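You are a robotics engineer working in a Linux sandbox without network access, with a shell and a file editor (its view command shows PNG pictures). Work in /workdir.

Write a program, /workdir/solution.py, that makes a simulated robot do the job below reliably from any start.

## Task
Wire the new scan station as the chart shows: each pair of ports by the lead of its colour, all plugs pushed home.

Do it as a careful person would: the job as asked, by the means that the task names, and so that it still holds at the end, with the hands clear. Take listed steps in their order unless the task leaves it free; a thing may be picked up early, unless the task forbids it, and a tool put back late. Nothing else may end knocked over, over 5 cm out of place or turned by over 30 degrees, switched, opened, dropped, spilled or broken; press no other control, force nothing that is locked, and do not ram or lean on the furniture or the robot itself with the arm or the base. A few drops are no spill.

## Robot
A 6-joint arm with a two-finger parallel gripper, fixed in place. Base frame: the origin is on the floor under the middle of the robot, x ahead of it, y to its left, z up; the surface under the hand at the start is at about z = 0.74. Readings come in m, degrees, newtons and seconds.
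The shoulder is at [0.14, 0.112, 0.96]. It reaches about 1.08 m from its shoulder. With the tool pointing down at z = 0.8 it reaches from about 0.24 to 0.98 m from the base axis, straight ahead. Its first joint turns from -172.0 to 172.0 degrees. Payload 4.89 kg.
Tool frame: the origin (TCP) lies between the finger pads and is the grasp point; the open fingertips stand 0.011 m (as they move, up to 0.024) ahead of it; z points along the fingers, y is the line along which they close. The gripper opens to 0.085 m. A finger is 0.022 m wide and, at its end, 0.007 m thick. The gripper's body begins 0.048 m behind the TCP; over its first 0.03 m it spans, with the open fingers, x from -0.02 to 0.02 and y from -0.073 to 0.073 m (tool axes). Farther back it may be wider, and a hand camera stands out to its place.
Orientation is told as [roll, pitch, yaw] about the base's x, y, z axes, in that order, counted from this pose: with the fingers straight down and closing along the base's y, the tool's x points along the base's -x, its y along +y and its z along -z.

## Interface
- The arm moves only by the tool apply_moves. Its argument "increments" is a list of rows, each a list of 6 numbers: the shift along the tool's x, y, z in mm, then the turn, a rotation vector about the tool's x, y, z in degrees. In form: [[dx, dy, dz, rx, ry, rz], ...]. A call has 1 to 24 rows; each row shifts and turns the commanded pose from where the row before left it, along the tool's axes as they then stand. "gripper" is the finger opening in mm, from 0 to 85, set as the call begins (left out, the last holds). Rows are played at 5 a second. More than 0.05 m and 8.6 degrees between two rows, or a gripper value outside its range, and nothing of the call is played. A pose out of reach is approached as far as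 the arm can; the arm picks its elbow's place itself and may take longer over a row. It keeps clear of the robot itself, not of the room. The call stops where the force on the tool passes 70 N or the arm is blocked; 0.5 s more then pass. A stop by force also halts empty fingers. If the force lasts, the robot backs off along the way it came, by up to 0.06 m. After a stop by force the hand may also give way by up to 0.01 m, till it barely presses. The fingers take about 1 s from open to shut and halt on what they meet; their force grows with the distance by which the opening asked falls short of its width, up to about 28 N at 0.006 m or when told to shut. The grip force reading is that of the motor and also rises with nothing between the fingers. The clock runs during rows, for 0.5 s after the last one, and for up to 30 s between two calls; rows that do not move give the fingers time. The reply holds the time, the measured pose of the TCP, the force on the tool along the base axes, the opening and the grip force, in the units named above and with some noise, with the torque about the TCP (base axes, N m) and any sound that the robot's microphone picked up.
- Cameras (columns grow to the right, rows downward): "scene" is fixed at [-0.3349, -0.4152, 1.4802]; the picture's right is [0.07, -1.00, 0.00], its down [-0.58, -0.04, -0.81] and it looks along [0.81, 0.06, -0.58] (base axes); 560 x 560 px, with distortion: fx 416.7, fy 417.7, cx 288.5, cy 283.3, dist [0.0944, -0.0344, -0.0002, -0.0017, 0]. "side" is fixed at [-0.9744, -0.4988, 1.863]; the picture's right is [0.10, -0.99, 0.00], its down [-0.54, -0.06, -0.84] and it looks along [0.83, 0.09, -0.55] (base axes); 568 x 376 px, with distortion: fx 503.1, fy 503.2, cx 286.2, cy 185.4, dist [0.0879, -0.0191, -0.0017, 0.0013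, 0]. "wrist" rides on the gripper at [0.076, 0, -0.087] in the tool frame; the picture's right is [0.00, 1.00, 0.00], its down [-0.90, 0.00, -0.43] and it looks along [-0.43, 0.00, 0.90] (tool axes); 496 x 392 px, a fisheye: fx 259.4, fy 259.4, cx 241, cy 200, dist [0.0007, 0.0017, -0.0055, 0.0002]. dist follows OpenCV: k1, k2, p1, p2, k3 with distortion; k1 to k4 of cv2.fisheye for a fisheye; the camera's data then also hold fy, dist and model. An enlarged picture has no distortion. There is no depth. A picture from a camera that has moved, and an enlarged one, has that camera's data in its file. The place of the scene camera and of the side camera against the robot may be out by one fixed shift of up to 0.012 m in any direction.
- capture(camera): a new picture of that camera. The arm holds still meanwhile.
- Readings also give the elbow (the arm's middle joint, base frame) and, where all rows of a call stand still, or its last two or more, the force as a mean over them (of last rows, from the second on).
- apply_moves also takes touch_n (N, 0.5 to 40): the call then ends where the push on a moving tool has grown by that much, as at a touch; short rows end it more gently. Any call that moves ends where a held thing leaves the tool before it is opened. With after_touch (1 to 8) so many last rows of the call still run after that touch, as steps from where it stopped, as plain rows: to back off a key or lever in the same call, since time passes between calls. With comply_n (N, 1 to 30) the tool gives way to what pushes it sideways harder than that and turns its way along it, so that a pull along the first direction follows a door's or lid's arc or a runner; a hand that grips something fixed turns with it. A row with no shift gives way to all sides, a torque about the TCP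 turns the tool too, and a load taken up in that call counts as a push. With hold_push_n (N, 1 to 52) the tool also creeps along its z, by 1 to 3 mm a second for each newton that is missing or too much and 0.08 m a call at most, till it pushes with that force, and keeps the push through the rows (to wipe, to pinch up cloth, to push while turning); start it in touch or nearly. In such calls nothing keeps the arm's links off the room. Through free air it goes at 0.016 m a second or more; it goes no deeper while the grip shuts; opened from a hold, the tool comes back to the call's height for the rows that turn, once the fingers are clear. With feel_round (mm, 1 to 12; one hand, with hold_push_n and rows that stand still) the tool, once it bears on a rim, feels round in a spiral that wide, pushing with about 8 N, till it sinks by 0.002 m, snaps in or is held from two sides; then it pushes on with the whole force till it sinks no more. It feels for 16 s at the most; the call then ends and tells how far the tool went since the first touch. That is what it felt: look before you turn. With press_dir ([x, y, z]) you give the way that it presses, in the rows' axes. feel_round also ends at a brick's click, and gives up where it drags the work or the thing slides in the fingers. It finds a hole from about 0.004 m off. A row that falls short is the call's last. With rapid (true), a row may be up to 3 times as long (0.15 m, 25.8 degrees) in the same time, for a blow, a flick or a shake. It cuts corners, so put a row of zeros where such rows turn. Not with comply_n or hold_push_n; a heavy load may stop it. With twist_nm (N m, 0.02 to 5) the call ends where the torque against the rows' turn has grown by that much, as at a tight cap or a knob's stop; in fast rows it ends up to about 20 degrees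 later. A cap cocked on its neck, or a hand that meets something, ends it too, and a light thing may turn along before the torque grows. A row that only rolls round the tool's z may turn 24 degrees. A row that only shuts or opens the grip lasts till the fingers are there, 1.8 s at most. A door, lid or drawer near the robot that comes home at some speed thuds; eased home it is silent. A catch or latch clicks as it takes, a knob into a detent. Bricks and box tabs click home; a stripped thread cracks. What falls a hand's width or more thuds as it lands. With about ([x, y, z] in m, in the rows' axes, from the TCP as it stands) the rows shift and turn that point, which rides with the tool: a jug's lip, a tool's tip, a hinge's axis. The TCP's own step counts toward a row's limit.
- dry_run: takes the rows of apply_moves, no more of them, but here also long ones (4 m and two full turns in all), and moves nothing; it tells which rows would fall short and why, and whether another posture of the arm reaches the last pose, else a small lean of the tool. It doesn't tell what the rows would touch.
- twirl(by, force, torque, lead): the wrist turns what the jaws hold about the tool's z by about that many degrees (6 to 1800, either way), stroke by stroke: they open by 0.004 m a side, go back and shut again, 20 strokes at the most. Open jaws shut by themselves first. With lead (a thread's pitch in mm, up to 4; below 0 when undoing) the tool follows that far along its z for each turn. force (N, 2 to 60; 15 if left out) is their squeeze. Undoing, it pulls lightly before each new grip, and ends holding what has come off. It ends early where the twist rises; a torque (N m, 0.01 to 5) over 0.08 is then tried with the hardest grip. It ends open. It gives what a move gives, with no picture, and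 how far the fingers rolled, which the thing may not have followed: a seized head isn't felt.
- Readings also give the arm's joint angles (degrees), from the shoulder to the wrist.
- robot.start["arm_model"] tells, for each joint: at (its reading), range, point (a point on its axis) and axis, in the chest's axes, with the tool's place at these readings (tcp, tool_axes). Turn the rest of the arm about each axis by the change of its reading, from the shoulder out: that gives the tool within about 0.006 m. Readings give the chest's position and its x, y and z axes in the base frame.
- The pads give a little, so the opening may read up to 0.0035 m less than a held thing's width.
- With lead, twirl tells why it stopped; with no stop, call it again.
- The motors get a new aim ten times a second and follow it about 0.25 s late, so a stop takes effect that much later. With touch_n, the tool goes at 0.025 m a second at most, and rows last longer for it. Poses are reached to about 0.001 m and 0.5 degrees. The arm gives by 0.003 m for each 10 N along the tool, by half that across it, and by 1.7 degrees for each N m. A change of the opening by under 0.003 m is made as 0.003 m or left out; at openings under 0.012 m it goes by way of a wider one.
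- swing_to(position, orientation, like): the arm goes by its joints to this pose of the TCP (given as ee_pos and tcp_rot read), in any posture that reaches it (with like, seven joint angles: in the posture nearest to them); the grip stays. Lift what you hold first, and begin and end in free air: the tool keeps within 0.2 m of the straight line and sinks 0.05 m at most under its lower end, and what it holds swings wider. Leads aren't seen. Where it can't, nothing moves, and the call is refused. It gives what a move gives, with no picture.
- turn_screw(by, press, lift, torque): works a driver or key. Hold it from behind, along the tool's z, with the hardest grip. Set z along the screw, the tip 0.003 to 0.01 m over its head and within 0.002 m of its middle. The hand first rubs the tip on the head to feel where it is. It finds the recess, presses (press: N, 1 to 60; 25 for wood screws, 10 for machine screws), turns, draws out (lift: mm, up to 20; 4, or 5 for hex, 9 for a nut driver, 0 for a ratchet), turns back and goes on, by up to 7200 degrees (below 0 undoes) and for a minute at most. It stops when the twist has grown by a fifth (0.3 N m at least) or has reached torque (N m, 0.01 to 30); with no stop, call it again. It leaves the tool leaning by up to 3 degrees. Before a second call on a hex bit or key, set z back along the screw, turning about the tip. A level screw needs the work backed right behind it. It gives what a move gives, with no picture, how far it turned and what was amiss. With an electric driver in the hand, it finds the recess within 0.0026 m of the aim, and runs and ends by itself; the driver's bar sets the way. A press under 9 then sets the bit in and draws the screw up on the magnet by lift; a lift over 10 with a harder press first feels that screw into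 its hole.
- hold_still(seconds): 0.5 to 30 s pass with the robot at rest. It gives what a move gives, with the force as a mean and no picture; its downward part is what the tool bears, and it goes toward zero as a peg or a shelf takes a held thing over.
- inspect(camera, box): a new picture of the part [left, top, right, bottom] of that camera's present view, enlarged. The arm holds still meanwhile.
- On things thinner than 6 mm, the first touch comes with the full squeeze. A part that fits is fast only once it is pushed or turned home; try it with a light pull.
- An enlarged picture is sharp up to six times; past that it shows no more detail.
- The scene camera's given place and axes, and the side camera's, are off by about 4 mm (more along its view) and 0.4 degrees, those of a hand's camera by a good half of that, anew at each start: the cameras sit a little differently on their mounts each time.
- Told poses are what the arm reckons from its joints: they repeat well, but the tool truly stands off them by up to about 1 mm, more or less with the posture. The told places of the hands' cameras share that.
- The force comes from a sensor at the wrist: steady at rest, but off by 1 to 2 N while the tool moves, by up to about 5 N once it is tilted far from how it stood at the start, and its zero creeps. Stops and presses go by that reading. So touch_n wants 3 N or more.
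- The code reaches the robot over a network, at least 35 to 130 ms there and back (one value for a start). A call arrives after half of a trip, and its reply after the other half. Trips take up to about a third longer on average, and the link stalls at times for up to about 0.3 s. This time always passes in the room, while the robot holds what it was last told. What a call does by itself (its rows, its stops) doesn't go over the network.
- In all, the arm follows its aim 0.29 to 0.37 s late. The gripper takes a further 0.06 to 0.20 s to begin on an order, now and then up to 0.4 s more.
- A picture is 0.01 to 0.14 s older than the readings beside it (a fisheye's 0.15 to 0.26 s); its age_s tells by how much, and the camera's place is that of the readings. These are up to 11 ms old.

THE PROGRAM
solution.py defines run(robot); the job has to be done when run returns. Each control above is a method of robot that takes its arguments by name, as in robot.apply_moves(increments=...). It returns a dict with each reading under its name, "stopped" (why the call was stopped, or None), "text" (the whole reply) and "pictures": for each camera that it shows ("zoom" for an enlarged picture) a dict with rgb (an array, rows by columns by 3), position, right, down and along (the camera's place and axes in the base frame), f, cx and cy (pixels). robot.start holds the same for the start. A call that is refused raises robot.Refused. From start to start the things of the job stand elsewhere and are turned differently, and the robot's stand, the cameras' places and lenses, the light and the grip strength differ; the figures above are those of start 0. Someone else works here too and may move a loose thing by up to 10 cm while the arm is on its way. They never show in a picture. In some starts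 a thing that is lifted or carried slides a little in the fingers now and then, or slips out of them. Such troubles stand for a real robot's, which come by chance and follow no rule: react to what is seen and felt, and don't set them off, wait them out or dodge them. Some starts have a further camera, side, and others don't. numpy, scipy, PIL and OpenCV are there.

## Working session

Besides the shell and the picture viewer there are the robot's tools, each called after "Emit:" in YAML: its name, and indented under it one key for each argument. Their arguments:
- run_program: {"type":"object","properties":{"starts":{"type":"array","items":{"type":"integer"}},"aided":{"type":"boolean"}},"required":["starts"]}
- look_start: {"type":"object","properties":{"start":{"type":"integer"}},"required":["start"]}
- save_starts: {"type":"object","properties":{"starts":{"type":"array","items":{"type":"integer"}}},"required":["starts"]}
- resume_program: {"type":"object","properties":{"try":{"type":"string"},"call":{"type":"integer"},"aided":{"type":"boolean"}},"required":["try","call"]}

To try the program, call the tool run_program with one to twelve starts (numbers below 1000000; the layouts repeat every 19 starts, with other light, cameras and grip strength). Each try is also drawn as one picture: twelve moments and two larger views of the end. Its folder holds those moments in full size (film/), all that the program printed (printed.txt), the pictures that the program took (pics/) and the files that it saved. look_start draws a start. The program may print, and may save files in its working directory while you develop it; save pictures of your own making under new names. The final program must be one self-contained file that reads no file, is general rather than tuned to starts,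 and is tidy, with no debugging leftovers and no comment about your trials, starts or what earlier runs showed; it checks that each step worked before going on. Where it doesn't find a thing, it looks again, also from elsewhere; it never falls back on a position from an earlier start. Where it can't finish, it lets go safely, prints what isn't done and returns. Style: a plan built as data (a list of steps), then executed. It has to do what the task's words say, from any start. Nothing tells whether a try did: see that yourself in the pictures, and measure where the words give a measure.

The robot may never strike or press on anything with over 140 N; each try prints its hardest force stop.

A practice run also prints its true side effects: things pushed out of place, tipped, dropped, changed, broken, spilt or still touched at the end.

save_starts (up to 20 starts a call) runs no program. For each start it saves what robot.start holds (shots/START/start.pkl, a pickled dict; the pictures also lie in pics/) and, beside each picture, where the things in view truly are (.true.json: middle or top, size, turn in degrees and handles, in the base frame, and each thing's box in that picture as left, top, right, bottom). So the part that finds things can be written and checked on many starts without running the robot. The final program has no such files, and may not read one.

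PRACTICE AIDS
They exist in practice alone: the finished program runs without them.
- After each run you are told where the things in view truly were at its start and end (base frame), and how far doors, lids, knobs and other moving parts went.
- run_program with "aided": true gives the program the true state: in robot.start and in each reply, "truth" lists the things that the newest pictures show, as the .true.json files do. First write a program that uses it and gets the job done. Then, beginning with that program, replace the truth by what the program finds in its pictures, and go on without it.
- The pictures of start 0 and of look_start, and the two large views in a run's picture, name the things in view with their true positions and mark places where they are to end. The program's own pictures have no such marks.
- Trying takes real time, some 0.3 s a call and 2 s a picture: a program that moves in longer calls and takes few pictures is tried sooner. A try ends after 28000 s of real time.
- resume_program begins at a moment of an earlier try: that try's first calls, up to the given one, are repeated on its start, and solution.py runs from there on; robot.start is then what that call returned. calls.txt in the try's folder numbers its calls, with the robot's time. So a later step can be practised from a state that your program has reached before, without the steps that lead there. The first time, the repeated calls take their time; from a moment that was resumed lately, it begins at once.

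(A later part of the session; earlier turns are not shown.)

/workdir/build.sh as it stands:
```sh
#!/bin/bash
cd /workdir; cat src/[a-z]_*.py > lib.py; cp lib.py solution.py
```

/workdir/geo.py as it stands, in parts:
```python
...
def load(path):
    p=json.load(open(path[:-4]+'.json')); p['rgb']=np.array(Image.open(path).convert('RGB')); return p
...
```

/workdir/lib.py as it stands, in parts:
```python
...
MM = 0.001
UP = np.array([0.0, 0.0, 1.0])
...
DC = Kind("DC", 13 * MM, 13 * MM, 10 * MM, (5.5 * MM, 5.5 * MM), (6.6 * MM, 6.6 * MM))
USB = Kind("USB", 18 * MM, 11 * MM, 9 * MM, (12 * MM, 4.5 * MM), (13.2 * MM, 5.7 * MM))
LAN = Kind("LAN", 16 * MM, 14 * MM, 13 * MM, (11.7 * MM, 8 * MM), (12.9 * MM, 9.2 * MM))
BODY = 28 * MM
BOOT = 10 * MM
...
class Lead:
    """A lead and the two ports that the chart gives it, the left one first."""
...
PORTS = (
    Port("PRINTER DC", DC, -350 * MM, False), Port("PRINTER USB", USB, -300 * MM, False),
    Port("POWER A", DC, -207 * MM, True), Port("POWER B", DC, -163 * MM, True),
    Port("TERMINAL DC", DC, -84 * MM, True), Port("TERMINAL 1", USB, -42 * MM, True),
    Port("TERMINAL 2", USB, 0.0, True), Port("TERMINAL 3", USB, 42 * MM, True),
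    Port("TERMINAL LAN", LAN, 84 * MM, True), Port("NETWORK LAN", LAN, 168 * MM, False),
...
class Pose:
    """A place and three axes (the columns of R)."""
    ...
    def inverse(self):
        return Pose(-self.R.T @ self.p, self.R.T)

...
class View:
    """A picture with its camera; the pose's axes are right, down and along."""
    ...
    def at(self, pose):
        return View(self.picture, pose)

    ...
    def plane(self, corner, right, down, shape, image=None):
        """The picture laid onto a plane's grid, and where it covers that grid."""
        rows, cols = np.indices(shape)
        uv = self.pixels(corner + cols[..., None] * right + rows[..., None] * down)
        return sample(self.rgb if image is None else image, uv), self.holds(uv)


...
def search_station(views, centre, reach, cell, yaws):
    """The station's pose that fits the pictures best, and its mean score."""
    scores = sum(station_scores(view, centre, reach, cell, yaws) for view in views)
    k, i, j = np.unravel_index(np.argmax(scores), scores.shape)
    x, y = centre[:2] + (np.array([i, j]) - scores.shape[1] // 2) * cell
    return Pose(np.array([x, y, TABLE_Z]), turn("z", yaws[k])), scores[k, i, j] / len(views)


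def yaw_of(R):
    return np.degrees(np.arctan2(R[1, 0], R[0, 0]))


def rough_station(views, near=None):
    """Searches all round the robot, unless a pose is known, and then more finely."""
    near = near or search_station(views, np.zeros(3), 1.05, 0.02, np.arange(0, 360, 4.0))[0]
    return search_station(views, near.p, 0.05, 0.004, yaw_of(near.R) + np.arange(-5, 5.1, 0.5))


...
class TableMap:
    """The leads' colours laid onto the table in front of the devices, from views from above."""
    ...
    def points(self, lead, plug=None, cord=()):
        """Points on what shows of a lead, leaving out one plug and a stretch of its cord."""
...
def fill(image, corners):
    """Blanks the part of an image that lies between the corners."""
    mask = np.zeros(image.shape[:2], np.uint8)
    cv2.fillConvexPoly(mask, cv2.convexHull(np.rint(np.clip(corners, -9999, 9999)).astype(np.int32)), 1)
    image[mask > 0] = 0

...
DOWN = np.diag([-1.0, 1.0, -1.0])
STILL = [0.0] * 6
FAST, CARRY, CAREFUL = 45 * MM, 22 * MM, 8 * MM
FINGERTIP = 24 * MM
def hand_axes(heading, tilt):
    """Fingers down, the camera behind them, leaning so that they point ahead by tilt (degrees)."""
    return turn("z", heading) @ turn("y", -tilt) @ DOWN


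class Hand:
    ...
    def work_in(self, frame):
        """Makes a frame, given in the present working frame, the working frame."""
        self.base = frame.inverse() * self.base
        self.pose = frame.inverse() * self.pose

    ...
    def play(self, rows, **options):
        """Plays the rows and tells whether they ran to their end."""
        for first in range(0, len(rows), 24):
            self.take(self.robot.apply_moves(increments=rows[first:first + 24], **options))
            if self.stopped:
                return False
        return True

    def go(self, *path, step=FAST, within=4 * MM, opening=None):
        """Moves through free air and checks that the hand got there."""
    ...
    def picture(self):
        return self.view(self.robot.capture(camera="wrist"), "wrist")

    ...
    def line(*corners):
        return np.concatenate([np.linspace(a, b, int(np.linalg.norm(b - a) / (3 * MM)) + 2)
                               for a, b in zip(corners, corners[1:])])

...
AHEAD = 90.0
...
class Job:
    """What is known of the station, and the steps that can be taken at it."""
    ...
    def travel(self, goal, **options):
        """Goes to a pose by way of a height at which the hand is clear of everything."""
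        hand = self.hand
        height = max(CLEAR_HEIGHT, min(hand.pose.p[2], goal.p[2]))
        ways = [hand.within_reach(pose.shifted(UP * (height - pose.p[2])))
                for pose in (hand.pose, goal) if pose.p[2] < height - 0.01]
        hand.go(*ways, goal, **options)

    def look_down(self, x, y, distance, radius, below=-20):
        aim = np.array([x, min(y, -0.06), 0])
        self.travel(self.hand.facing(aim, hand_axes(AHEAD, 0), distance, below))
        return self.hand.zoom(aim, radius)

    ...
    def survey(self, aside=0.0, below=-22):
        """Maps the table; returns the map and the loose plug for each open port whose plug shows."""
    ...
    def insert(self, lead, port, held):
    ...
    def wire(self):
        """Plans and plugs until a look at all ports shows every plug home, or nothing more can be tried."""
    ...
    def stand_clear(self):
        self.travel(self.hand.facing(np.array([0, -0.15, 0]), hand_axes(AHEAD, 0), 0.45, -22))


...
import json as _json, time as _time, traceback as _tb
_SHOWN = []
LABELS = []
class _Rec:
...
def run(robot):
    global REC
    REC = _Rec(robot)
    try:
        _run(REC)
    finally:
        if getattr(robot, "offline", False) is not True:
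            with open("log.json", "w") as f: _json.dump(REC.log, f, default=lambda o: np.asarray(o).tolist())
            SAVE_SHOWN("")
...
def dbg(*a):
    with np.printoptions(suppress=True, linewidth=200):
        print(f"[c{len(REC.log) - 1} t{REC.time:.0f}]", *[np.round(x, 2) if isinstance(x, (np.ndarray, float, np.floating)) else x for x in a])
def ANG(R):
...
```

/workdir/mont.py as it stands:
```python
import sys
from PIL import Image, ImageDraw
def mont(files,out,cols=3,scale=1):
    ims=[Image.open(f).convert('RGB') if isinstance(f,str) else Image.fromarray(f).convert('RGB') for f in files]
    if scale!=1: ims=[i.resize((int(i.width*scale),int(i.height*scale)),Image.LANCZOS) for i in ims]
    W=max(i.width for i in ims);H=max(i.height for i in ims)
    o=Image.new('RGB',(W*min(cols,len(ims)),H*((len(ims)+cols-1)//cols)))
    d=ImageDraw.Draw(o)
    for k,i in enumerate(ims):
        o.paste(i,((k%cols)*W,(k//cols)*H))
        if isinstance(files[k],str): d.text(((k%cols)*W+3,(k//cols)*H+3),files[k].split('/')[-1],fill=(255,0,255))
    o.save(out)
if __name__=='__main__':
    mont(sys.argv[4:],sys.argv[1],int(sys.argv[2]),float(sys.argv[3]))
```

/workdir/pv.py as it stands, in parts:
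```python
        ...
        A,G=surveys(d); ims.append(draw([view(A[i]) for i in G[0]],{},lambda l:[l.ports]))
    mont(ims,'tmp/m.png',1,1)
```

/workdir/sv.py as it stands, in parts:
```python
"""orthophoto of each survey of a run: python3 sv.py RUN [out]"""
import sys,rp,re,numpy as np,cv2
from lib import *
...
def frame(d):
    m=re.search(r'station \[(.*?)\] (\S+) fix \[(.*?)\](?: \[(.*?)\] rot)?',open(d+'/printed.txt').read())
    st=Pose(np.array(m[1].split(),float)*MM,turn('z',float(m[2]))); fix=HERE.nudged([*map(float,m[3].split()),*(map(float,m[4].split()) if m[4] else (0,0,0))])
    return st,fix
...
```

```bash
cd /workdir && cat geo.py | head -60; python3 - <<'E'
import json
for c in ('scene','side','wrist'):
    d=json.load(open(f'/workdir/shots/8/pics/000_{c}.true.json')); print(c,list(d.keys()),[t['name'] for t in d['things']])
E
```

```text
import numpy as np, cv2, pickle, json
from PIL import Image
def axes(p): return np.array([p['right'],p['down'],p['along']],float)
def project(p,X):
    X=np.asarray(X,float); c=(X-np.asarray(p['position']))@axes(p).T
    x,y,z=c[...,0],c[...,1],c[...,2]
    m=p.get('model'); fy=p.get('fy',p['f'])
    if m=='fisheye':
        r=np.hypot(x,y)+1e-12; t=np.arctan2(r,z); k=p['dist']; t2=t*t
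        td=t*(1+t2*(k[0]+t2*(k[1]+t2*(k[2]+t2*k[3]))))
        a,b=td*x/r,td*y/r
    else:
        z=np.where(z>1e-6,z,1e-6); a,b=x/z,y/z
        if m=='radial':
            k1,k2,p1,p2,k3=p['dist']; r2=a*a+b*b; s=1+r2*(k1+r2*(k2+r2*k3)); s=np.where(r2>2,1e3,s)
            a,b=a*s+2*p1*a*b+p2*(r2+2*a*a), b*s+p1*(r2+2*b*b)+2*p2*a*b
    return np.stack([p['f']*a+p['cx'],fy*b+p['cy']],-1)
def warp(p,o,u,v,nu,nv):
    i,j=np.meshgrid(np.arange(nu),np.arange(nv))
    X=np.asarray(o)+i[...,None]*np.asarray(u)+j[...,None]*np.asarray(v)
    q=project(p,X).astype(np.float32)
    return cv2.remap(p['rgb'],q[...,0],q[...,1],cv2.INTER_CUBIC)
def load(path):
    p=json.load(open(path[:-4]+'.json')); p['rgb']=np.array(Image.open(path).convert('RGB')); return p
def rays(p,uv):
    uv=np.asarray(uv,float); m=p.get('model'); fy=p.get('fy',p['f'])
    a=(uv[...,0]-p['cx'])/p['f']; b=(uv[...,1]-p['cy'])/fy
    if m=='fisheye':
        td=np.hypot(a,b)+1e-12; t=td.copy(); k=p['dist']
        for _ in range(8):
            t2=t*t; t=td/(1+t2*(k[0]+t2*(k[1]+t2*(k[2]+t2*k[3]))))
        c=np.stack([np.sin(t)*a/td,np.sin(t)*b/td,np.cos(t)],-1)
    else:
        if m=='radial':
            k1,k2,p1,p2,k3=p['dist']; a0,b0=a,b
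            for _ in range(10):
                r2=a*a+b*b; s=1+r2*(k1+r2*(k2+r2*k3))
                a,b=(a0-2*p1*a*b-p2*(r2+2*a*a))/s,(b0-p1*(r2+2*b*b)-2*p2*a*b)/s
        c=np.stack([a,b,np.ones_like(a)],-1); c/=np.linalg.norm(c,axis=-1,keepdims=True)
    return c@axes(p)
def tri(obs):
    A=np.zeros((3,3));b=np.zeros(3)
    for p,uv in obs:
        d=rays(p,uv); M=np.eye(3)-np.outer(d,d); A+=M; b+=M@np.asarray(p['position'])
    X=np.linalg.solve(A,b)
    return X,[np.round(project(p,X)-uv,1) for p,uv in obs]
scene ['time_s', 'things'] ['black lead', 'black plug', 'black plug', 'blue lead', 'blue plug', 'blue plug', 'red lead', 'red plug', 'red plug', 'green lead', 'green plug', 'green plug', 'yellow lead', 'yellow plug', 'yellow plug', 'white lead']
side ['time_s', 'things'] ['black lead', 'black plug', 'black plug', 'blue lead', 'blue plug', 'blue plug', 'red lead', 'red plug', 'red plug', 'green lead', 'green plug', 'green plug', 'yellow lead', 'yellow plug', 'yellow plug', 'white lead']
wrist ['time_s', 'things'] ['black lead', 'black plug', 'black plug', 'blue lead', 'blue plug', 'blue plug', 'red lead', 'red plug', 'red plug', 'green lead', 'green plug', 'green plug', 'yellow lead', 'yellow plug', 'yellow plug', 'white lead']
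```

```bash
cd /workdir && cat > lay.py <<'E'
import json,glob,pickle,os,numpy as np,cv2,lib
from lib import *
from mont import mont
lib.dbg=lambda *a:None
RGB=dict(black=(0,0,0),blue=(0,80,255),red=(255,0,0),green=(0,160,0),yellow=(255,160,0),white=(255,0,255))
def things(n):
    T={}
    for f in glob.glob(f'shots/{n}/pics/*.true.json'):
        for t in json.load(open(f))['things']: T[(t['name'],tuple(t['centre']))]=t
    return list(T.values())
def station(n):
    f=f'tmp/st{n}.pkl'
    if not os.path.exists(f):
        s=pickle.load(open(f'shots/{n}/start.pkl','rb')); st,_=rough_station([View(p) for p in s['pictures'].values()]); pickle.dump((st.p,st.R),open(f,'wb'))
    return Pose(*pickle.load(open(f,'rb')))
if __name__=='__main__':
    ims=[]
    for n in range(19):
        inv=station(n).inverse(); im=np.full((230,560,3),235,np.uint8); px=lambda p:np.stack([(p[...,0]+.54)*500,15-p[...,1]*500],-1).astype(np.int32)
        for p in PORTS: cv2.circle(im,tuple(map(int,px(np.array([p.x,0])))),3,(90,90,90),-1)
        for t in things(n):
            c=RGB[t['name'].split()[0]]
            if 'lead' in t['name']: cv2.polylines(im,[px(inv(t['corners']))],True,c,1)
            else: cv2.circle(im,tuple(map(int,px(inv(t['centre'])))),5,c,-1)
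        cv2.line(im,(0,183),(560,183),(150,150,150)); cv2.putText(im,str(n),(3,222),0,0.7,(0,0,0),2); ims.append(im)
    mont(ims,'tmp/m.png',3,1)
E
python3 lay.py
```

```text
(no output)
```

View /workdir/tmp/m.png

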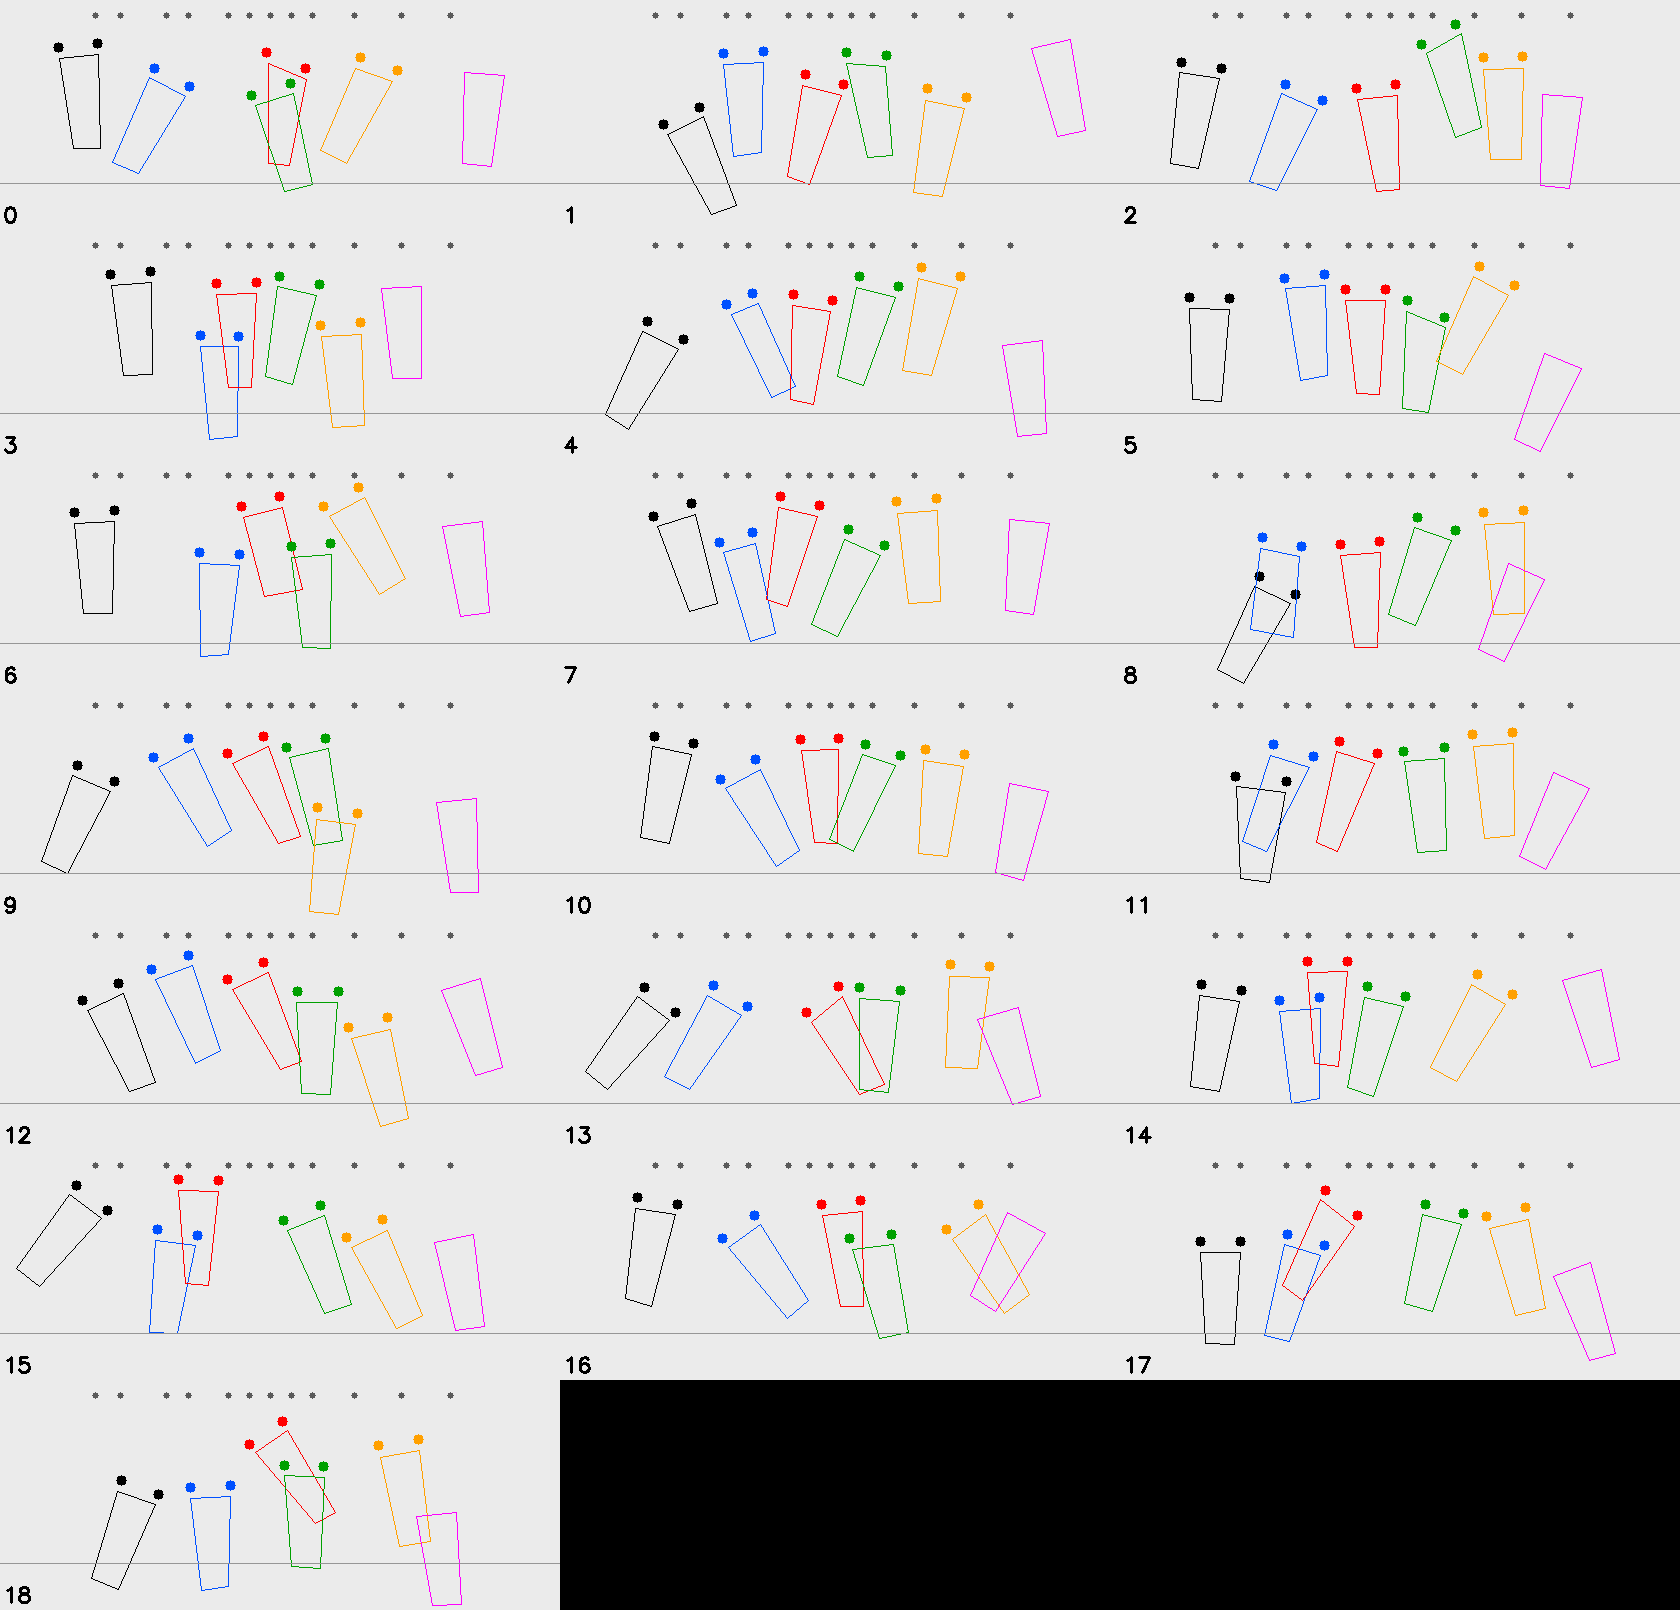

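```bash
cd /workdir && cat > tmp/f.py <<'E'
import sys; sys.path.insert(0,'/workdir')
import rp,numpy as np,cv2
from lib import *
from mont import mont
ims=[]
d='runs/009_start0'; log=rp.load(d)
def toolview(r,name):
    p=rp.fill(r)['pictures'][name]; axes=Rotation.from_euler("xyz", r["tcp_rot"], degrees=True).as_matrix() @ DOWN
    v=View(p); return v.at(Pose(np.array(r['ee_pos']),axes).inverse()*v.pose)
for r,name in ((log[0][2],'wrist'),(log[2][2],'wrist')):
    v=toolview(r,name)
    for x in (0.011,):
        im,_=v.plane(np.array([x,-.085,-.05]),np.array([0,.0002,0]),np.array([0,0,.0002]),(420,850)); im=np.clip(255*(im/255)**0.5,0,255).astype(np.uint8).copy()
        for y in range(-80,81,10): cv2.line(im,(int((y+85)*5),400),(int((y+85)*5),420),(255,0,0)); cv2.putText(im,str(y),(int((y+85)*5)-10,395),0,.35,(255,0,0))
        for z in range(-40,31,10): cv2.line(im,(0,(z+50)*5),(20,(z+50)*5),(255,0,0)); cv2.putText(im,str(z),(22,(z+50)*5+4),0,.35,(255,0,0))
        ims.append(im)
mont(ims,'tmp/m.png',2,1)
E
python3 tmp/f.py
```

```text
Traceback (most recent call last):
  File "/workdir/tmp/f.py", line 11, in <module>
    v=toolview(r,name)
  File "/workdir/tmp/f.py", line 8, in toolview
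    p=rp.fill(r)['pictures'][name]; axes=Rotation.from_euler("xyz", r["tcp_rot"], degrees=True).as_matrix() @ DOWN
                                                                    ~^^^^^^^^^^^
KeyError: 'tcp_rot'
```

View /workdir/tmp/m.png

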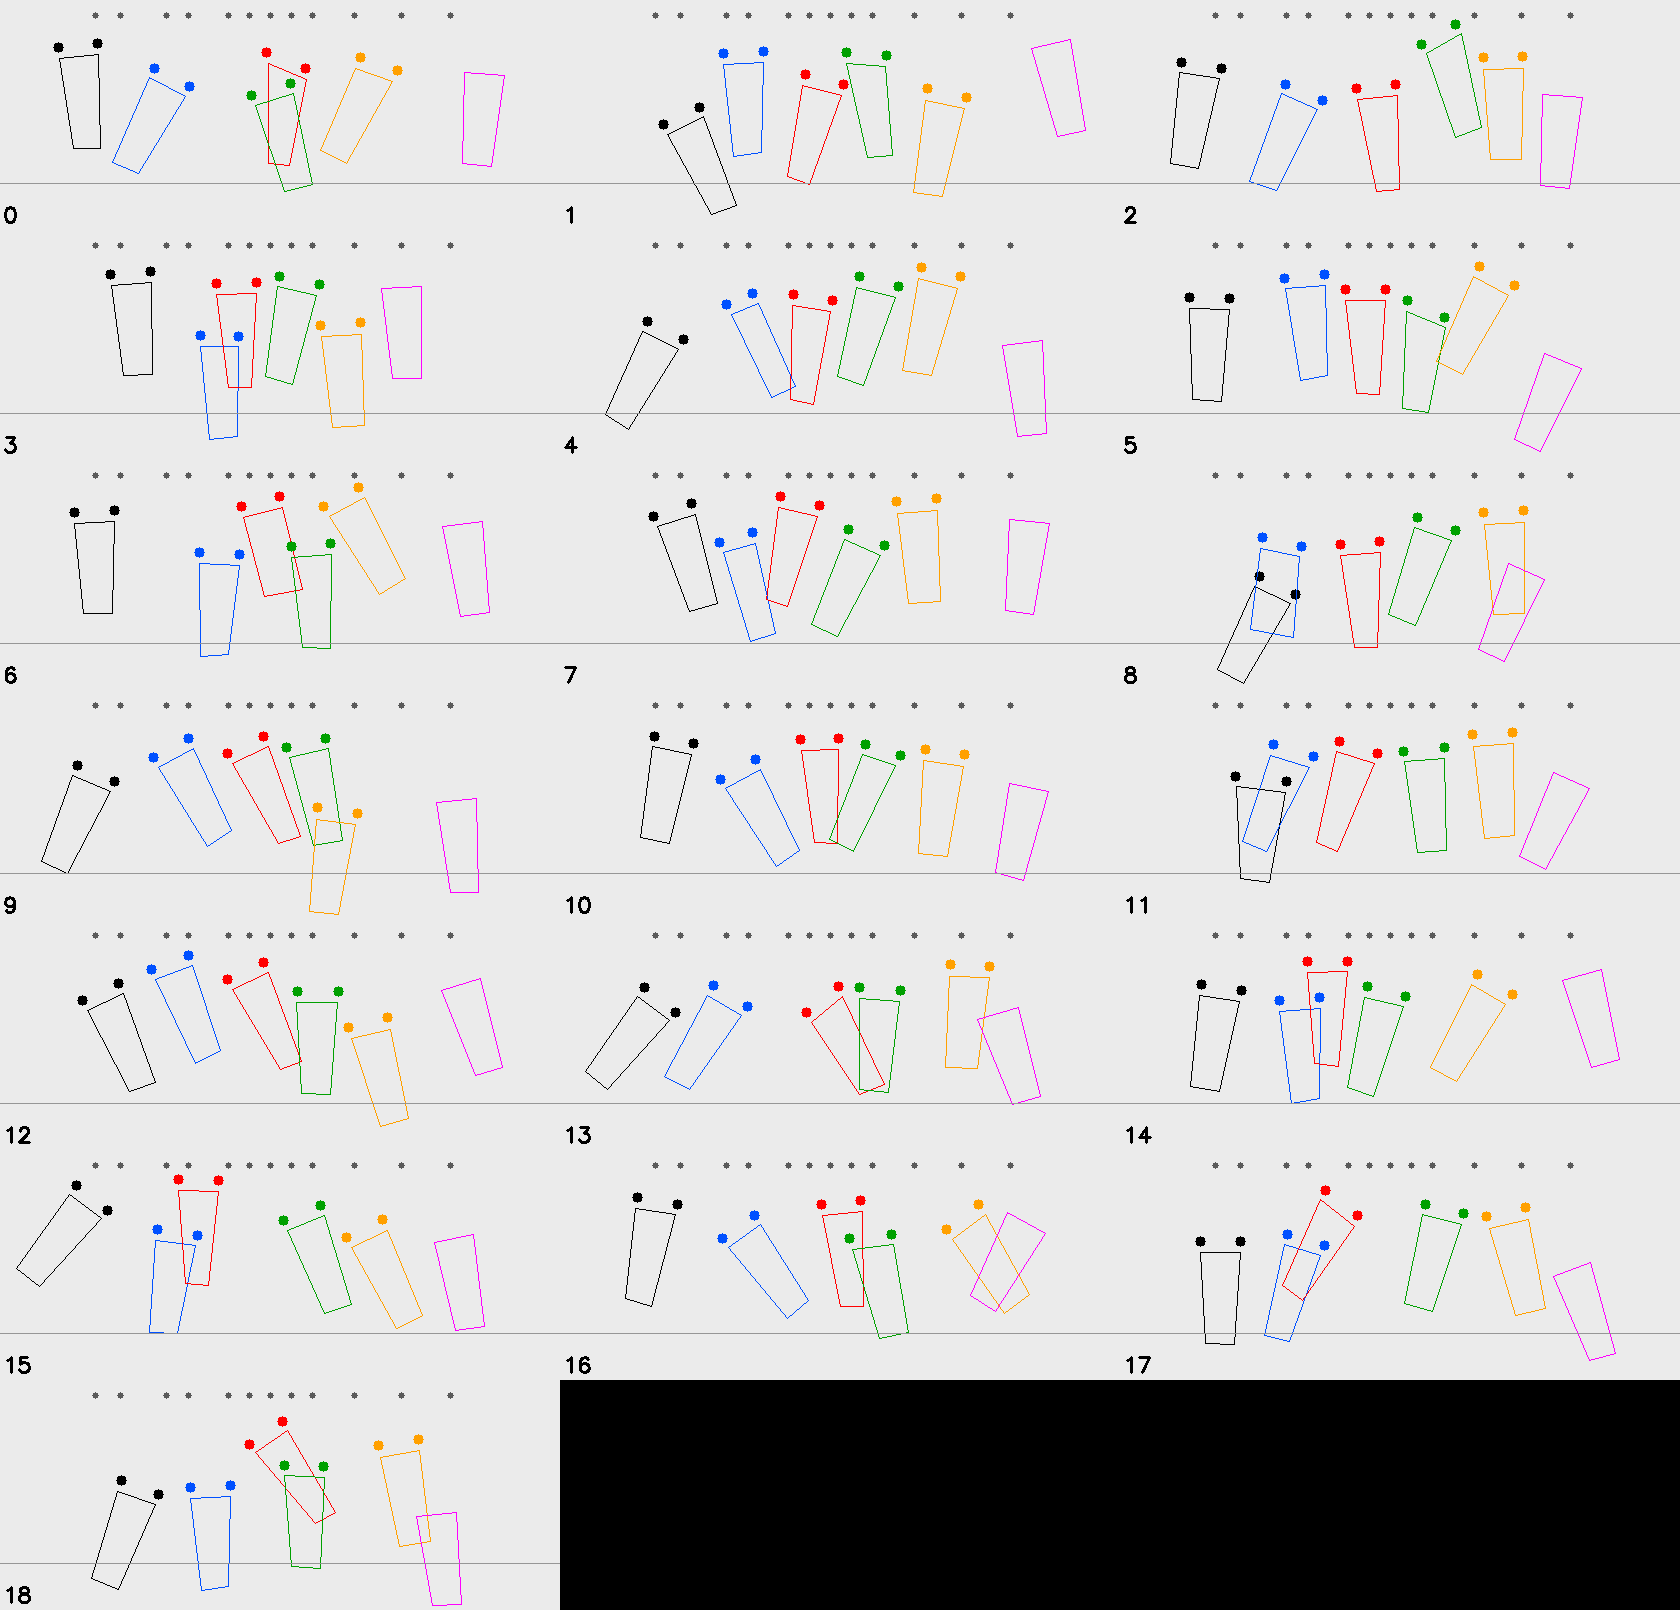

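```bash
cd /workdir && sed -i 's/for r,name in .*/for r,name in ((log[0][2],"wrist"),(dict(log[1][2],pictures=log[2][2]["pictures"]),"wrist")):/' tmp/f.py && python3 tmp/f.py
```

```text
(no output)
```

View /workdir/tmp/m.png

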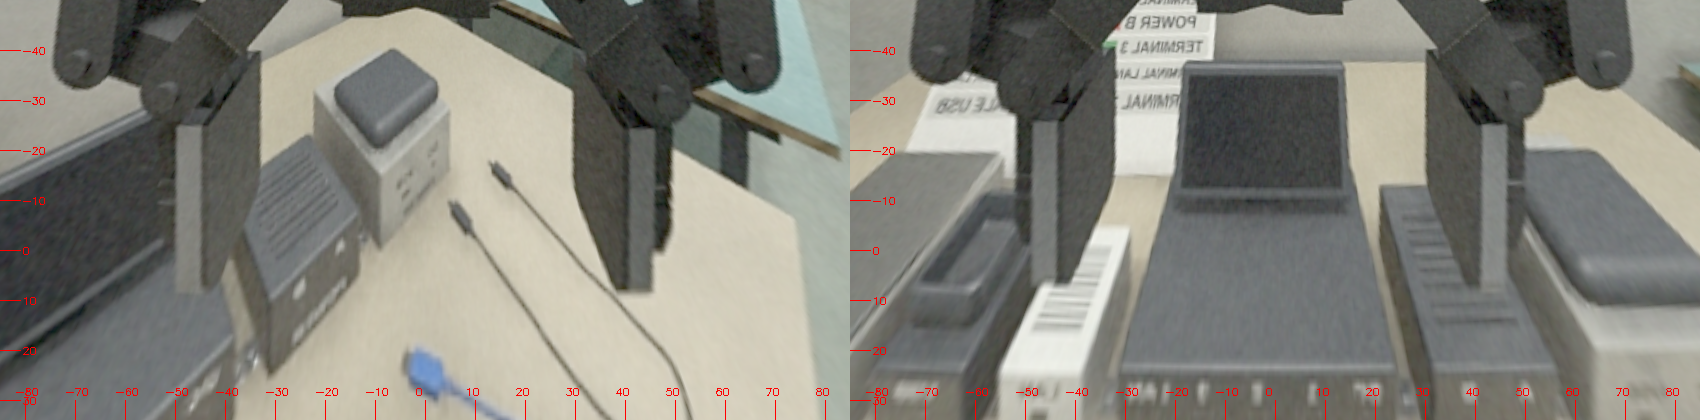

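```bash
cd /workdir && python3 - <<'E'
import re
s=open('src/z_debug.py').read()
s=s.replace('''        print(f"[c{len(REC.log) - 1} t{REC.time:.0f}]", *[np.round(x, 2) if isinstance(x, (np.ndarray, float, np.floating)) else x for x in a])''','''        print(f"[c{len(REC.log) - 1} t{REC.time:.0f}]", *[np.round(x, 2) if isinstance(x, (np.ndarray, float, np.floating)) else x for x in a], file=DBG)
    DBG.flush()''')
s=s.replace('''    global REC
    REC = _Rec(robot)''','''    global REC, DBG
    REC = _Rec(robot)
    if getattr(robot, "offline", False) is not True: DBG = open("dbg.txt", "w")''')
s=s.replace('_SHOWN = []','import sys as _sys\nDBG = _sys.stdout\n_SHOWN = []')
open('src/z_debug.py','w').write(s)
s=open('sv.py').read()
s=s.replace("open(d+'/printed.txt').read())","open(d+('/dbg.txt' if os.path.exists(d+'/dbg.txt') else '/printed.txt')).read())").replace("import sys,rp","import os,sys,rp")
open('sv.py','w').write(s)
E
cat > mkresume.py <<'E'
"""python3 mkresume.py RUN body.py : solution.py = lib + state of RUN + body (defines exp(job))"""
import sys,json,rp,sv,numpy as np
from scipy.spatial.transform import Rotation
d=sys.argv[1]; st,fix=sv.frame(d); s=rp.load(d)[0][2]; s.pop('text',None); s['pictures']={'wrist':s['pictures']['wrist']}
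code=f'''
_START = _json.loads({json.dumps(s)!r})
def _run(robot):
    now = robot.start
    _START["pictures"]["wrist"]["rgb"] = np.zeros((392, 496, 3)); robot.start = _START
    job = Job(robot); hand = job.hand
    hand.work_in(Pose(np.array({st.p.tolist()}), np.array({st.R.tolist()}))); hand.fix = Pose(np.array({fix.p.tolist()}), np.array({fix.R.tolist()}))
    dbg("station", hand.base.inverse().p / MM, yaw_of(hand.base.inverse().R), "fix", hand.fix.p / MM, np.degrees(Rotation.from_matrix(hand.fix.R).as_rotvec()), "rot")
    hand.play([STILL])
    P = {{p.name: p for p in PORTS}}
    job.leads = [Lead(c,(P[a],P[b])) for c,a,b in [("black","PRINTER DC","POWER A"),("blue","PRINTER USB","TERMINAL 1"),("red","POWER B","TERMINAL DC"),("green","TERMINAL 3","SCANNER USB"),("yellow","TERMINAL LAN","NETWORK LAN"),("white","TERMINAL 2","SCALE USB")]]
    exp(job, P)
'''
open('solution.py','w').write(open('lib.py').read()+code+open(sys.argv[2]).read())
E
cat > tmp/e1.py <<'E'
def exp(job, P):
    hand = job.hand
    job.plugged = {p: l.colour for l in job.leads for p in l.ports}
    table, _ = job.survey(); job.table = table.table
    def lead_of(port): return [l for l in job.leads if port in l.ports][0]
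    def cord_at(port, back):
        lead = lead_of(port)
        t = TableMap([job.look_down(port.x, -0.09, 0.3, 0.115)], job.leads, job.plugged); pts = t.points(lead)
        y = -BODY - BOOT - back
        near = pts[(abs(pts[:, 1] - y) < 3 * MM) & (abs(pts[:, 0] - port.x) < 0.045)]
        return np.array([np.median(near[:, 0]), y, 0])
    def tool(tip): 
        axes = hand_axes(AHEAD, 0); return Pose(tip - axes[:, 2] * FINGERTIP, axes)
    def trial(port, back, side):
        c = cord_at(port, back + 6 * MM) - [0, 5 * MM, 0]
        if side:
            c = c - [np.sign(side) * 19 * MM, 0, 0]
        job.travel(tool(c + 0.055 * UP), opening=0); f0 = hand.force.copy(); hand.heard.clear(); out = []
        if side:
            hand.go(tool(c + 0.012 * UP), step=CARRY)
            for k in range(1, 5):
                hand.go(tool(c + 0.012 * UP + [np.sign(side) * (3 + 5 * k) * MM, 0, 0]), step=CAREFUL); out.append((5 * k, np.round(hand.force - f0, 1).tolist(), set(hand.heard)))
                if hand.heard: break
            hand.go(tool(c + 0.012 * UP), step=CAREFUL)
        else:
            for z in (32, 24, 16, 10, 5):
                hand.go(tool(c + z * MM * UP), step=CAREFUL); out.append((z, np.round(hand.force - f0, 1).tolist(), set(hand.heard)))
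                if hand.heard: break
            hand.picture()
        hand.go(tool(c + 0.06 * UP), step=CARRY)
        dbg("trial", port.name, back / MM, side, out, hand.heard)
        return "pop" in hand.heard
    for name, side in (("NETWORK LAN", -1), ("PRINTER DC", 1)):
        for back in (30, 15, 3):
            if trial(P[name], back * MM, side): break
    for name in ("SCANNER USB", "POWER A", "TERMINAL LAN"):
        for back in (55, 42, 30, 20, 10):
            if trial(P[name], back * MM, 0): break
    job.travel(tool(np.array([0, -0.1, 0.2])), opening=0.085)
    job.unchecked |= set(job.plugged)
    job.wire(); job.stand_clear()
    print([p.name for p in PORTS if p not in job.plugged])
E
./build.sh && python3 mkresume.py runs/009_start14 tmp/e1.py && tail -3 runs/009_start14/calls.txt
```

```text
312 528.9 s apply_moves
313 529.0 s inspect
314 531.9 s apply_moves
```

Emit:
resume_program:
  try: "009_start14"
  call: 314

```text
start 14: the program ran to its end; ended at 1307 s after 520 calls; force stops 0; side effects: none; picture: runs/010_start14/film.png
truly, at the start (base frame, m): black lead middle [0.799, -0.118, 0.743]; black plug middle [0.907, -0.197, 0.746], turned -144.0 degrees; black plug middle [0.842, -0.244, 0.746], turned -144.0 degrees; blue lead middle [0.653, -0.229, 0.742]; blue plug middle [0.774, -0.283, 0.745], turned -132.0 degrees; blue plug middle [0.721, -0.343, 0.745], turned -130.0 degrees; red lead middle [0.672, -0.316, 0.743]; red plug middle [0.788, -0.378, 0.746], turned -135.0 degrees; red plug middle [0.732, -0.435, 0.746], turned -134.0 degrees; green lead middle [0.568, -0.337, 0.742]; green plug middle [0.668, -0.426, 0.745], turned -149.0 degrees; green plug middle [0.6, -0.467, 0.745], turned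 -149.0 degrees; yellow lead middle [0.458, -0.483, 0.743]; yellow plug middle [0.528, -0.599, 0.747], turned -166.0 degrees; yellow plug middle [0.45, -0.618, 0.747], turned -166.0 degrees; white lead middle [0.286, -0.691, 0.742]
truly, at the end (base frame, m): black lead middle [0.79, -0.243, 0.759]; black plug middle [0.932, -0.269, 0.78], turned -133.0 degrees; black plug middle [0.833, -0.37, 0.78], turned -135.0 degrees; blue lead middle [0.729, -0.317, 0.76]; blue plug middle [0.898, -0.304, 0.78], turned -135.0 degrees; blue plug middle [0.715, -0.486, 0.78], turned -136.0 degrees; red lead middle [0.681, -0.346, 0.758]; red plug middle [0.802, -0.401, 0.78], turned -135.0 degrees; red plug middle [0.746, -0.457, 0.78], turned -135.0 degrees; green lead middle [0.501, -0.581, 0.756]; green plug middle [0.656, -0.546, 0.779], turned -134.0 degrees; green plug middle [0.478, -0.749, 0.754], turned 143.0 degrees; yellow lead middle [0.525, -0.511, 0.755]; yellow plug middle [0.627, -0.576, 0.78], turned -135.0 degrees; yellow plug middle [0.568, -0.637, 0.78], turned -134.0 degrees; white lead middle [0.499, -0.587, 0.764]
Trying again: the green plug does not go into SCANNER USB.
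Trying again: the green plug does not go into SCANNER USB.
Trying again: the green plug does not go into SCANNER USB.
Trying again: the yellow plug does not show clearly.
Trying again: the yellow plug does not show clearly.
['SCANNER USB']
```

```bash
cd /workdir && ls runs/010_start14 && grep -v "spots" runs/010_start14/dbg.txt | cut -c1-330 | head -70
```

```text
calls.txt
dbg.txt
film
film.png
fits0.png
fits1.png
fits2.png
log.json
pics
printed.txt
solution.py
[c0 t0] station [ 696.72 -526.62  739.77] -135.02 fix [-0.02 -0.18  1.58] [-0.23  0.12  0.09] rot
[c17 t558] trial NETWORK LAN 30.0 -1 [(5, [0.8, 0.4, -0.2], set()), (10, [0.9, 0.5, -0.3], set()), (15, [1.0, 0.4, -0.5], set()), (20, [0.6, 0.5, -0.2], set())] set()
[c27 t573] trial NETWORK LAN 15.0 -1 [(5, [0.7, -0.6, -0.3], set()), (10, [0.5, -0.2, -1.2], set()), (15, [1.8, -0.4, -0.2], set()), (20, [1.2, -0.9, -0.3], set())] set()
[c37 t588] trial NETWORK LAN 3.0 -1 [(5, [2.1, -0.1, -0.6], set()), (10, [4.3, -0.1, -0.1], set()), (15, [1.7, -1.3, -0.9], set()), (20, [5.7, -3.3, -0.4], {'pop'})] {'pop'}
[c47 t604] trial PRINTER DC 30.0 1 [(5, [-0.7, -0.0, -0.5], set()), (10, [-0.8, 0.2, -0.2], set()), (15, [-1.3, -0.3, -0.2], set()), (20, [-0.8, -0.2, 0.1], set())] set()
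[c57 t619] trial PRINTER DC 15.0 1 [(5, [-0.2, 0.1, -0.3], set()), (10, [-1.2, -0.6, -0.3], set()), (15, [-0.8, -0.7, -0.2], set()), (20, [-0.6, -0.8, -0.1], set())] set()
[c67 t634] trial PRINTER DC 3.0 1 [(5, [-2.2, -0.5, -0.3], set()), (10, [-2.7, -0.4, -0.8], set()), (15, [-4.6, -2.3, -0.6], set()), (20, [-4.9, -1.8, 0.0], set())] set()
[c77 t650] trial SCANNER USB 55.0 0 [(32, [-0.4, 0.2, -0.6], set()), (24, [-0.1, 0.4, -0.1], set()), (16, [-0.1, 0.6, 0.1], set()), (10, [-0.4, 0.8, 1.0], set()), (5, [-1.2, -0.1, 4.4], set())] set()
[c87 t663] trial SCANNER USB 42.0 0 [(32, [-0.3, -0.6, 0.6], set()), (24, [0.1, 0.3, 0.7], set()), (16, [-0.2, 0.1, 1.5], set()), (10, [0.1, 0.8, 1.4], set()), (5, [-0.0, 1.7, 4.5], set())] set()
[c97 t677] trial SCANNER USB 30.0 0 [(32, [0.1, 0.1, -0.3], set()), (24, [0.4, 0.4, 0.4], set()), (16, [0.2, 0.5, 1.0], set()), (10, [0.4, 0.8, 1.1], set()), (5, [-0.6, 1.3, 2.6], set())] set()
[c107 t690] trial SCANNER USB 20.0 0 [(32, [-0.0, 0.3, 0.1], set()), (24, [-0.8, 0.5, 0.6], set()), (16, [0.0, 0.0, 0.9], set()), (10, [-0.5, 0.8, 1.6], set()), (5, [-1.0, 0.7, 3.0], set())] set()
[c117 t704] trial SCANNER USB 10.0 0 [(32, [-0.1, 0.6, 0.7], set()), (24, [-0.8, 0.6, 2.8], set()), (16, [0.1, 1.1, 4.7], set()), (10, [-0.1, -0.4, 2.0], set()), (5, [-1.6, -2.3, 1.2], {'pop'})] {'pop'}
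[c127 t720] trial POWER A 55.0 0 [(32, [0.1, 0.1, -0.6], set()), (24, [-0.4, -0.0, -0.1], set()), (16, [-0.3, 0.3, 0.0], set()), (10, [-0.5, 0.5, 0.4], set()), (5, [-0.6, 0.7, 1.2], set())] set()
[c137 t733] trial POWER A 42.0 0 [(32, [0.1, -0.3, 0.3], set()), (24, [-0.1, 0.1, 0.1], set()), (16, [-0.1, 0.3, 0.4], set()), (10, [0.1, 0.7, 1.2], set()), (5, [0.6, 1.8, 2.2], set())] set()
[c147 t746] trial POWER A 30.0 0 [(32, [0.3, -0.4, -0.1], set()), (24, [0.3, -0.4, 0.9], set()), (16, [0.1, -0.3, 0.6], set()), (10, [0.9, 0.2, 1.8], set()), (5, [0.5, 0.4, 3.6], set())] set()
[c157 t760] trial POWER A 20.0 0 [(32, [0.3, -0.1, -0.3], set()), (24, [-0.1, -0.0, 0.9], set()), (16, [0.5, 0.1, 2.0], set()), (10, [0.6, -0.2, 2.8], set()), (5, [0.1, 1.6, 4.6], set())] set()
[c167 t774] trial POWER A 10.0 0 [(32, [-0.1, 0.4, 2.0], set()), (24, [-0.9, 1.3, 5.4], set()), (16, [-3.0, 4.1, 9.5], set()), (10, [0.0, -0.6, -0.7], {'pop'})] {'pop'}
[c177 t789] trial TERMINAL LAN 55.0 0 [(32, [-0.4, 0.1, -0.5], set()), (24, [-0.8, 0.1, -0.3], set()), (16, [-0.9, 0.5, 0.4], set()), (10, [-0.9, 0.6, 1.2], set()), (5, [-0.8, 0.1, 5.4], set())] set()
[c187 t802] trial TERMINAL LAN 42.0 0 [(32, [-0.0, 0.4, -0.1], set()), (24, [-0.2, 0.1, 0.3], set()), (16, [-0.2, 0.4, 0.8], set()), (10, [-0.1, 1.0, 1.7], set()), (5, [-0.7, 0.4, 5.4], set())] set()
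[c197 t816] trial TERMINAL LAN 30.0 0 [(32, [0.2, -0.6, -0.4], set()), (24, [0.4, -0.5, 0.1], set()), (16, [0.1, -0.4, 0.9], set()), (10, [0.4, -0.3, 1.3], set()), (5, [0.4, 1.1, 3.7], set())] set()
[c207 t829] trial TERMINAL LAN 20.0 0 [(32, [0.1, -0.6, -0.2], set()), (24, [0.6, -0.1, 0.7], set()), (16, [-0.0, 0.1, 1.6], set()), (10, [0.5, 0.8, 2.9], set()), (5, [-0.1, 1.3, 5.7], set())] set()
[c217 t843] trial TERMINAL LAN 10.0 0 [(32, [-0.2, 0.2, 2.1], set()), (24, [0.1, -0.5, 3.6], set()), (16, [0.1, -1.2, 3.5], set()), (10, [0.1, -0.8, 4.2], set()), (5, [0.2, -1.1, 6.9], set())] set()
[c220 t848]  in port SCANNER USB [-1.62  4.29  0.  ] [87.6 -0.   0. ] 0.18
[c222 t850]  in port SCANNER USB [-4.75  0.03  0.  ] [92. -0. -0.] 0.09
[c222 t850]  in port NETWORK LAN [ 0.75 -7.07  0.  ] [89.5 -5.4  0. ] 1.0
[c224 t852]  in port NETWORK LAN [ 0.42 -5.34  0.  ] [89.4  0.1 -0. ] 0.42
[c224 t852]  in port SCALE USB [-0.86  0.44  0.  ] [88.7 -0.1  0. ] 0.98
[c226 t854]  in port TERMINAL 1 [-0.66 -0.89  0.  ] [89.8  3.1 -0. ] 0.94
[c226 t854]  in port TERMINAL DC [-0.17  0.54  0.  ] [90.4  0.4  0. ] 0.84
[c226 t854]  in port TERMINAL 3 [-0.12 -0.62  0.  ] [90.2  1.1  0. ] 0.85
[c226 t854]  in port TERMINAL LAN [-0.17 -1.04  0.  ] [90.5  0.7  0. ] 0.85
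[c226 t854]  in port TERMINAL 2 [0.39 0.1  0.  ] [91.8  0.1  0. ] 0.99
[c228 t857]  in port PRINTER DC [ 0.83 -0.89  0.  ] [92.8  0.3  0. ] 0.96
[c228 t857]  in port POWER A [-0.12  4.37  0.  ] [89.2  0.  -0. ] 0.36
[c230 t859]  in port POWER A [1.03 3.   0.  ] [98.1  0.1  0. ] 0.17
[c230 t859]  in port PRINTER USB [-0.31  0.35  0.  ] [90.9  0.8  0. ] 0.99
[c230 t859]  in port POWER B [-0.19  0.43  0.  ] [89.4  0.2 -0. ] 0.83
[c242 t876] order [('green', 'SCANNER USB', 0.37), ('black', 'POWER A', 1.11), ('yellow', 'NETWORK LAN', 0.27)]
[c242 t876] == green SCANNER USB [252.  -21.    5.5]
[c244 t880]  above [252.76 -20.64   5.5 ] [89.4  0.   0. ] 0.99 moved [0.76 0.36 0.  ]
[c244 t880]  room 12.0 6.97
[c246 t883]  close [252.87 -20.78   5.56] [89.9  0.  -7.9] 0.72
[c248 t887]  landed True [ 0.36  0.24 -0.12]
[c249 t888]  grip 18.0 [-2.6   0.64 22.41]
[c251 t892]  held [-0.02 -0.12 -0.01] [2.2 0.1 1.6] 0.68
[c251 t892]  port True [-0.21  0.   -0.09]
[c255 t898]  push 1.74 [ 0.14 -9.05  0.9 ] set()
[c256 t900]  ease 1.72 [ 0.   -0.42  0.1 ] set()
[c258 t901]  held [ 0.07 -0.07  0.05] [2.  0.  1.6] 0.67
[c258 t901]  port True [-0.04  0.    1.24]
[c262 t908]  push 3.18 [ 0.07 -5.16  1.6 ] set()
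[c263 t910]  push 4.8 [ -0.84 -17.11   5.3 ] set()
[c264 t912]  push 4.89 [ -3.03 -32.46   7.7 ] set()
[c265 t913]  push 5.05 [ -1.97 -37.62   8.3 ] set()
[c266 t915]  ease 4.64 [-0.21 -3.75  3.4 ] set()
[c268 t916]  held [ 0.06 -0.14  0.04] [2.6 0.  1.6] 0.67
[c268 t916]  port True [ 0.05  0.   -1.  ]
[c272 t923]  push 1.92 [-0.14 -9.76  0.6 ] set()
[c273 t924]  ease 1.89 [-0.64 -3.47  0.3 ] set()
[c278 t934] TROUBLE the green plug does not go into SCANNER USB
[c280 t936]  in port SCANNER USB [0.54 5.1  0.  ] [84.  0. -0.] 0.31
[c282 t938]  in port SCANNER USB [-0.59  0.66  0.  ] [89.  -0.1  0. ] 0.12
[c294 t954] order [('green', 'SCANNER USB', 0.37), ('black', 'POWER A', 1.11), ('yellow', 'NETWORK LAN', 0.26)]
[c294 t954] == green SCANNER USB [262.  -21.    5.5]
[c296 t958]  above [261.2  -21.42   5.5 ] [78.2  0.   0. ] 0.98 moved [-0.8  -0.42  0.  ]
[c296 t958]  room 12.0 2.03
[c298 t961]  close [261.15 -21.61   5.53] [80.3  0.3  0. ] 0.69
[c300 t964]  landed True [0.18 0.95 0.1 ]
[c301 t966]  grip 18.0 [-1.9  -0.01 22.24]
[c303 t970]  held [-0.06 -0.05 -0.04] [2.6 0.2 0.8] 0.67
```

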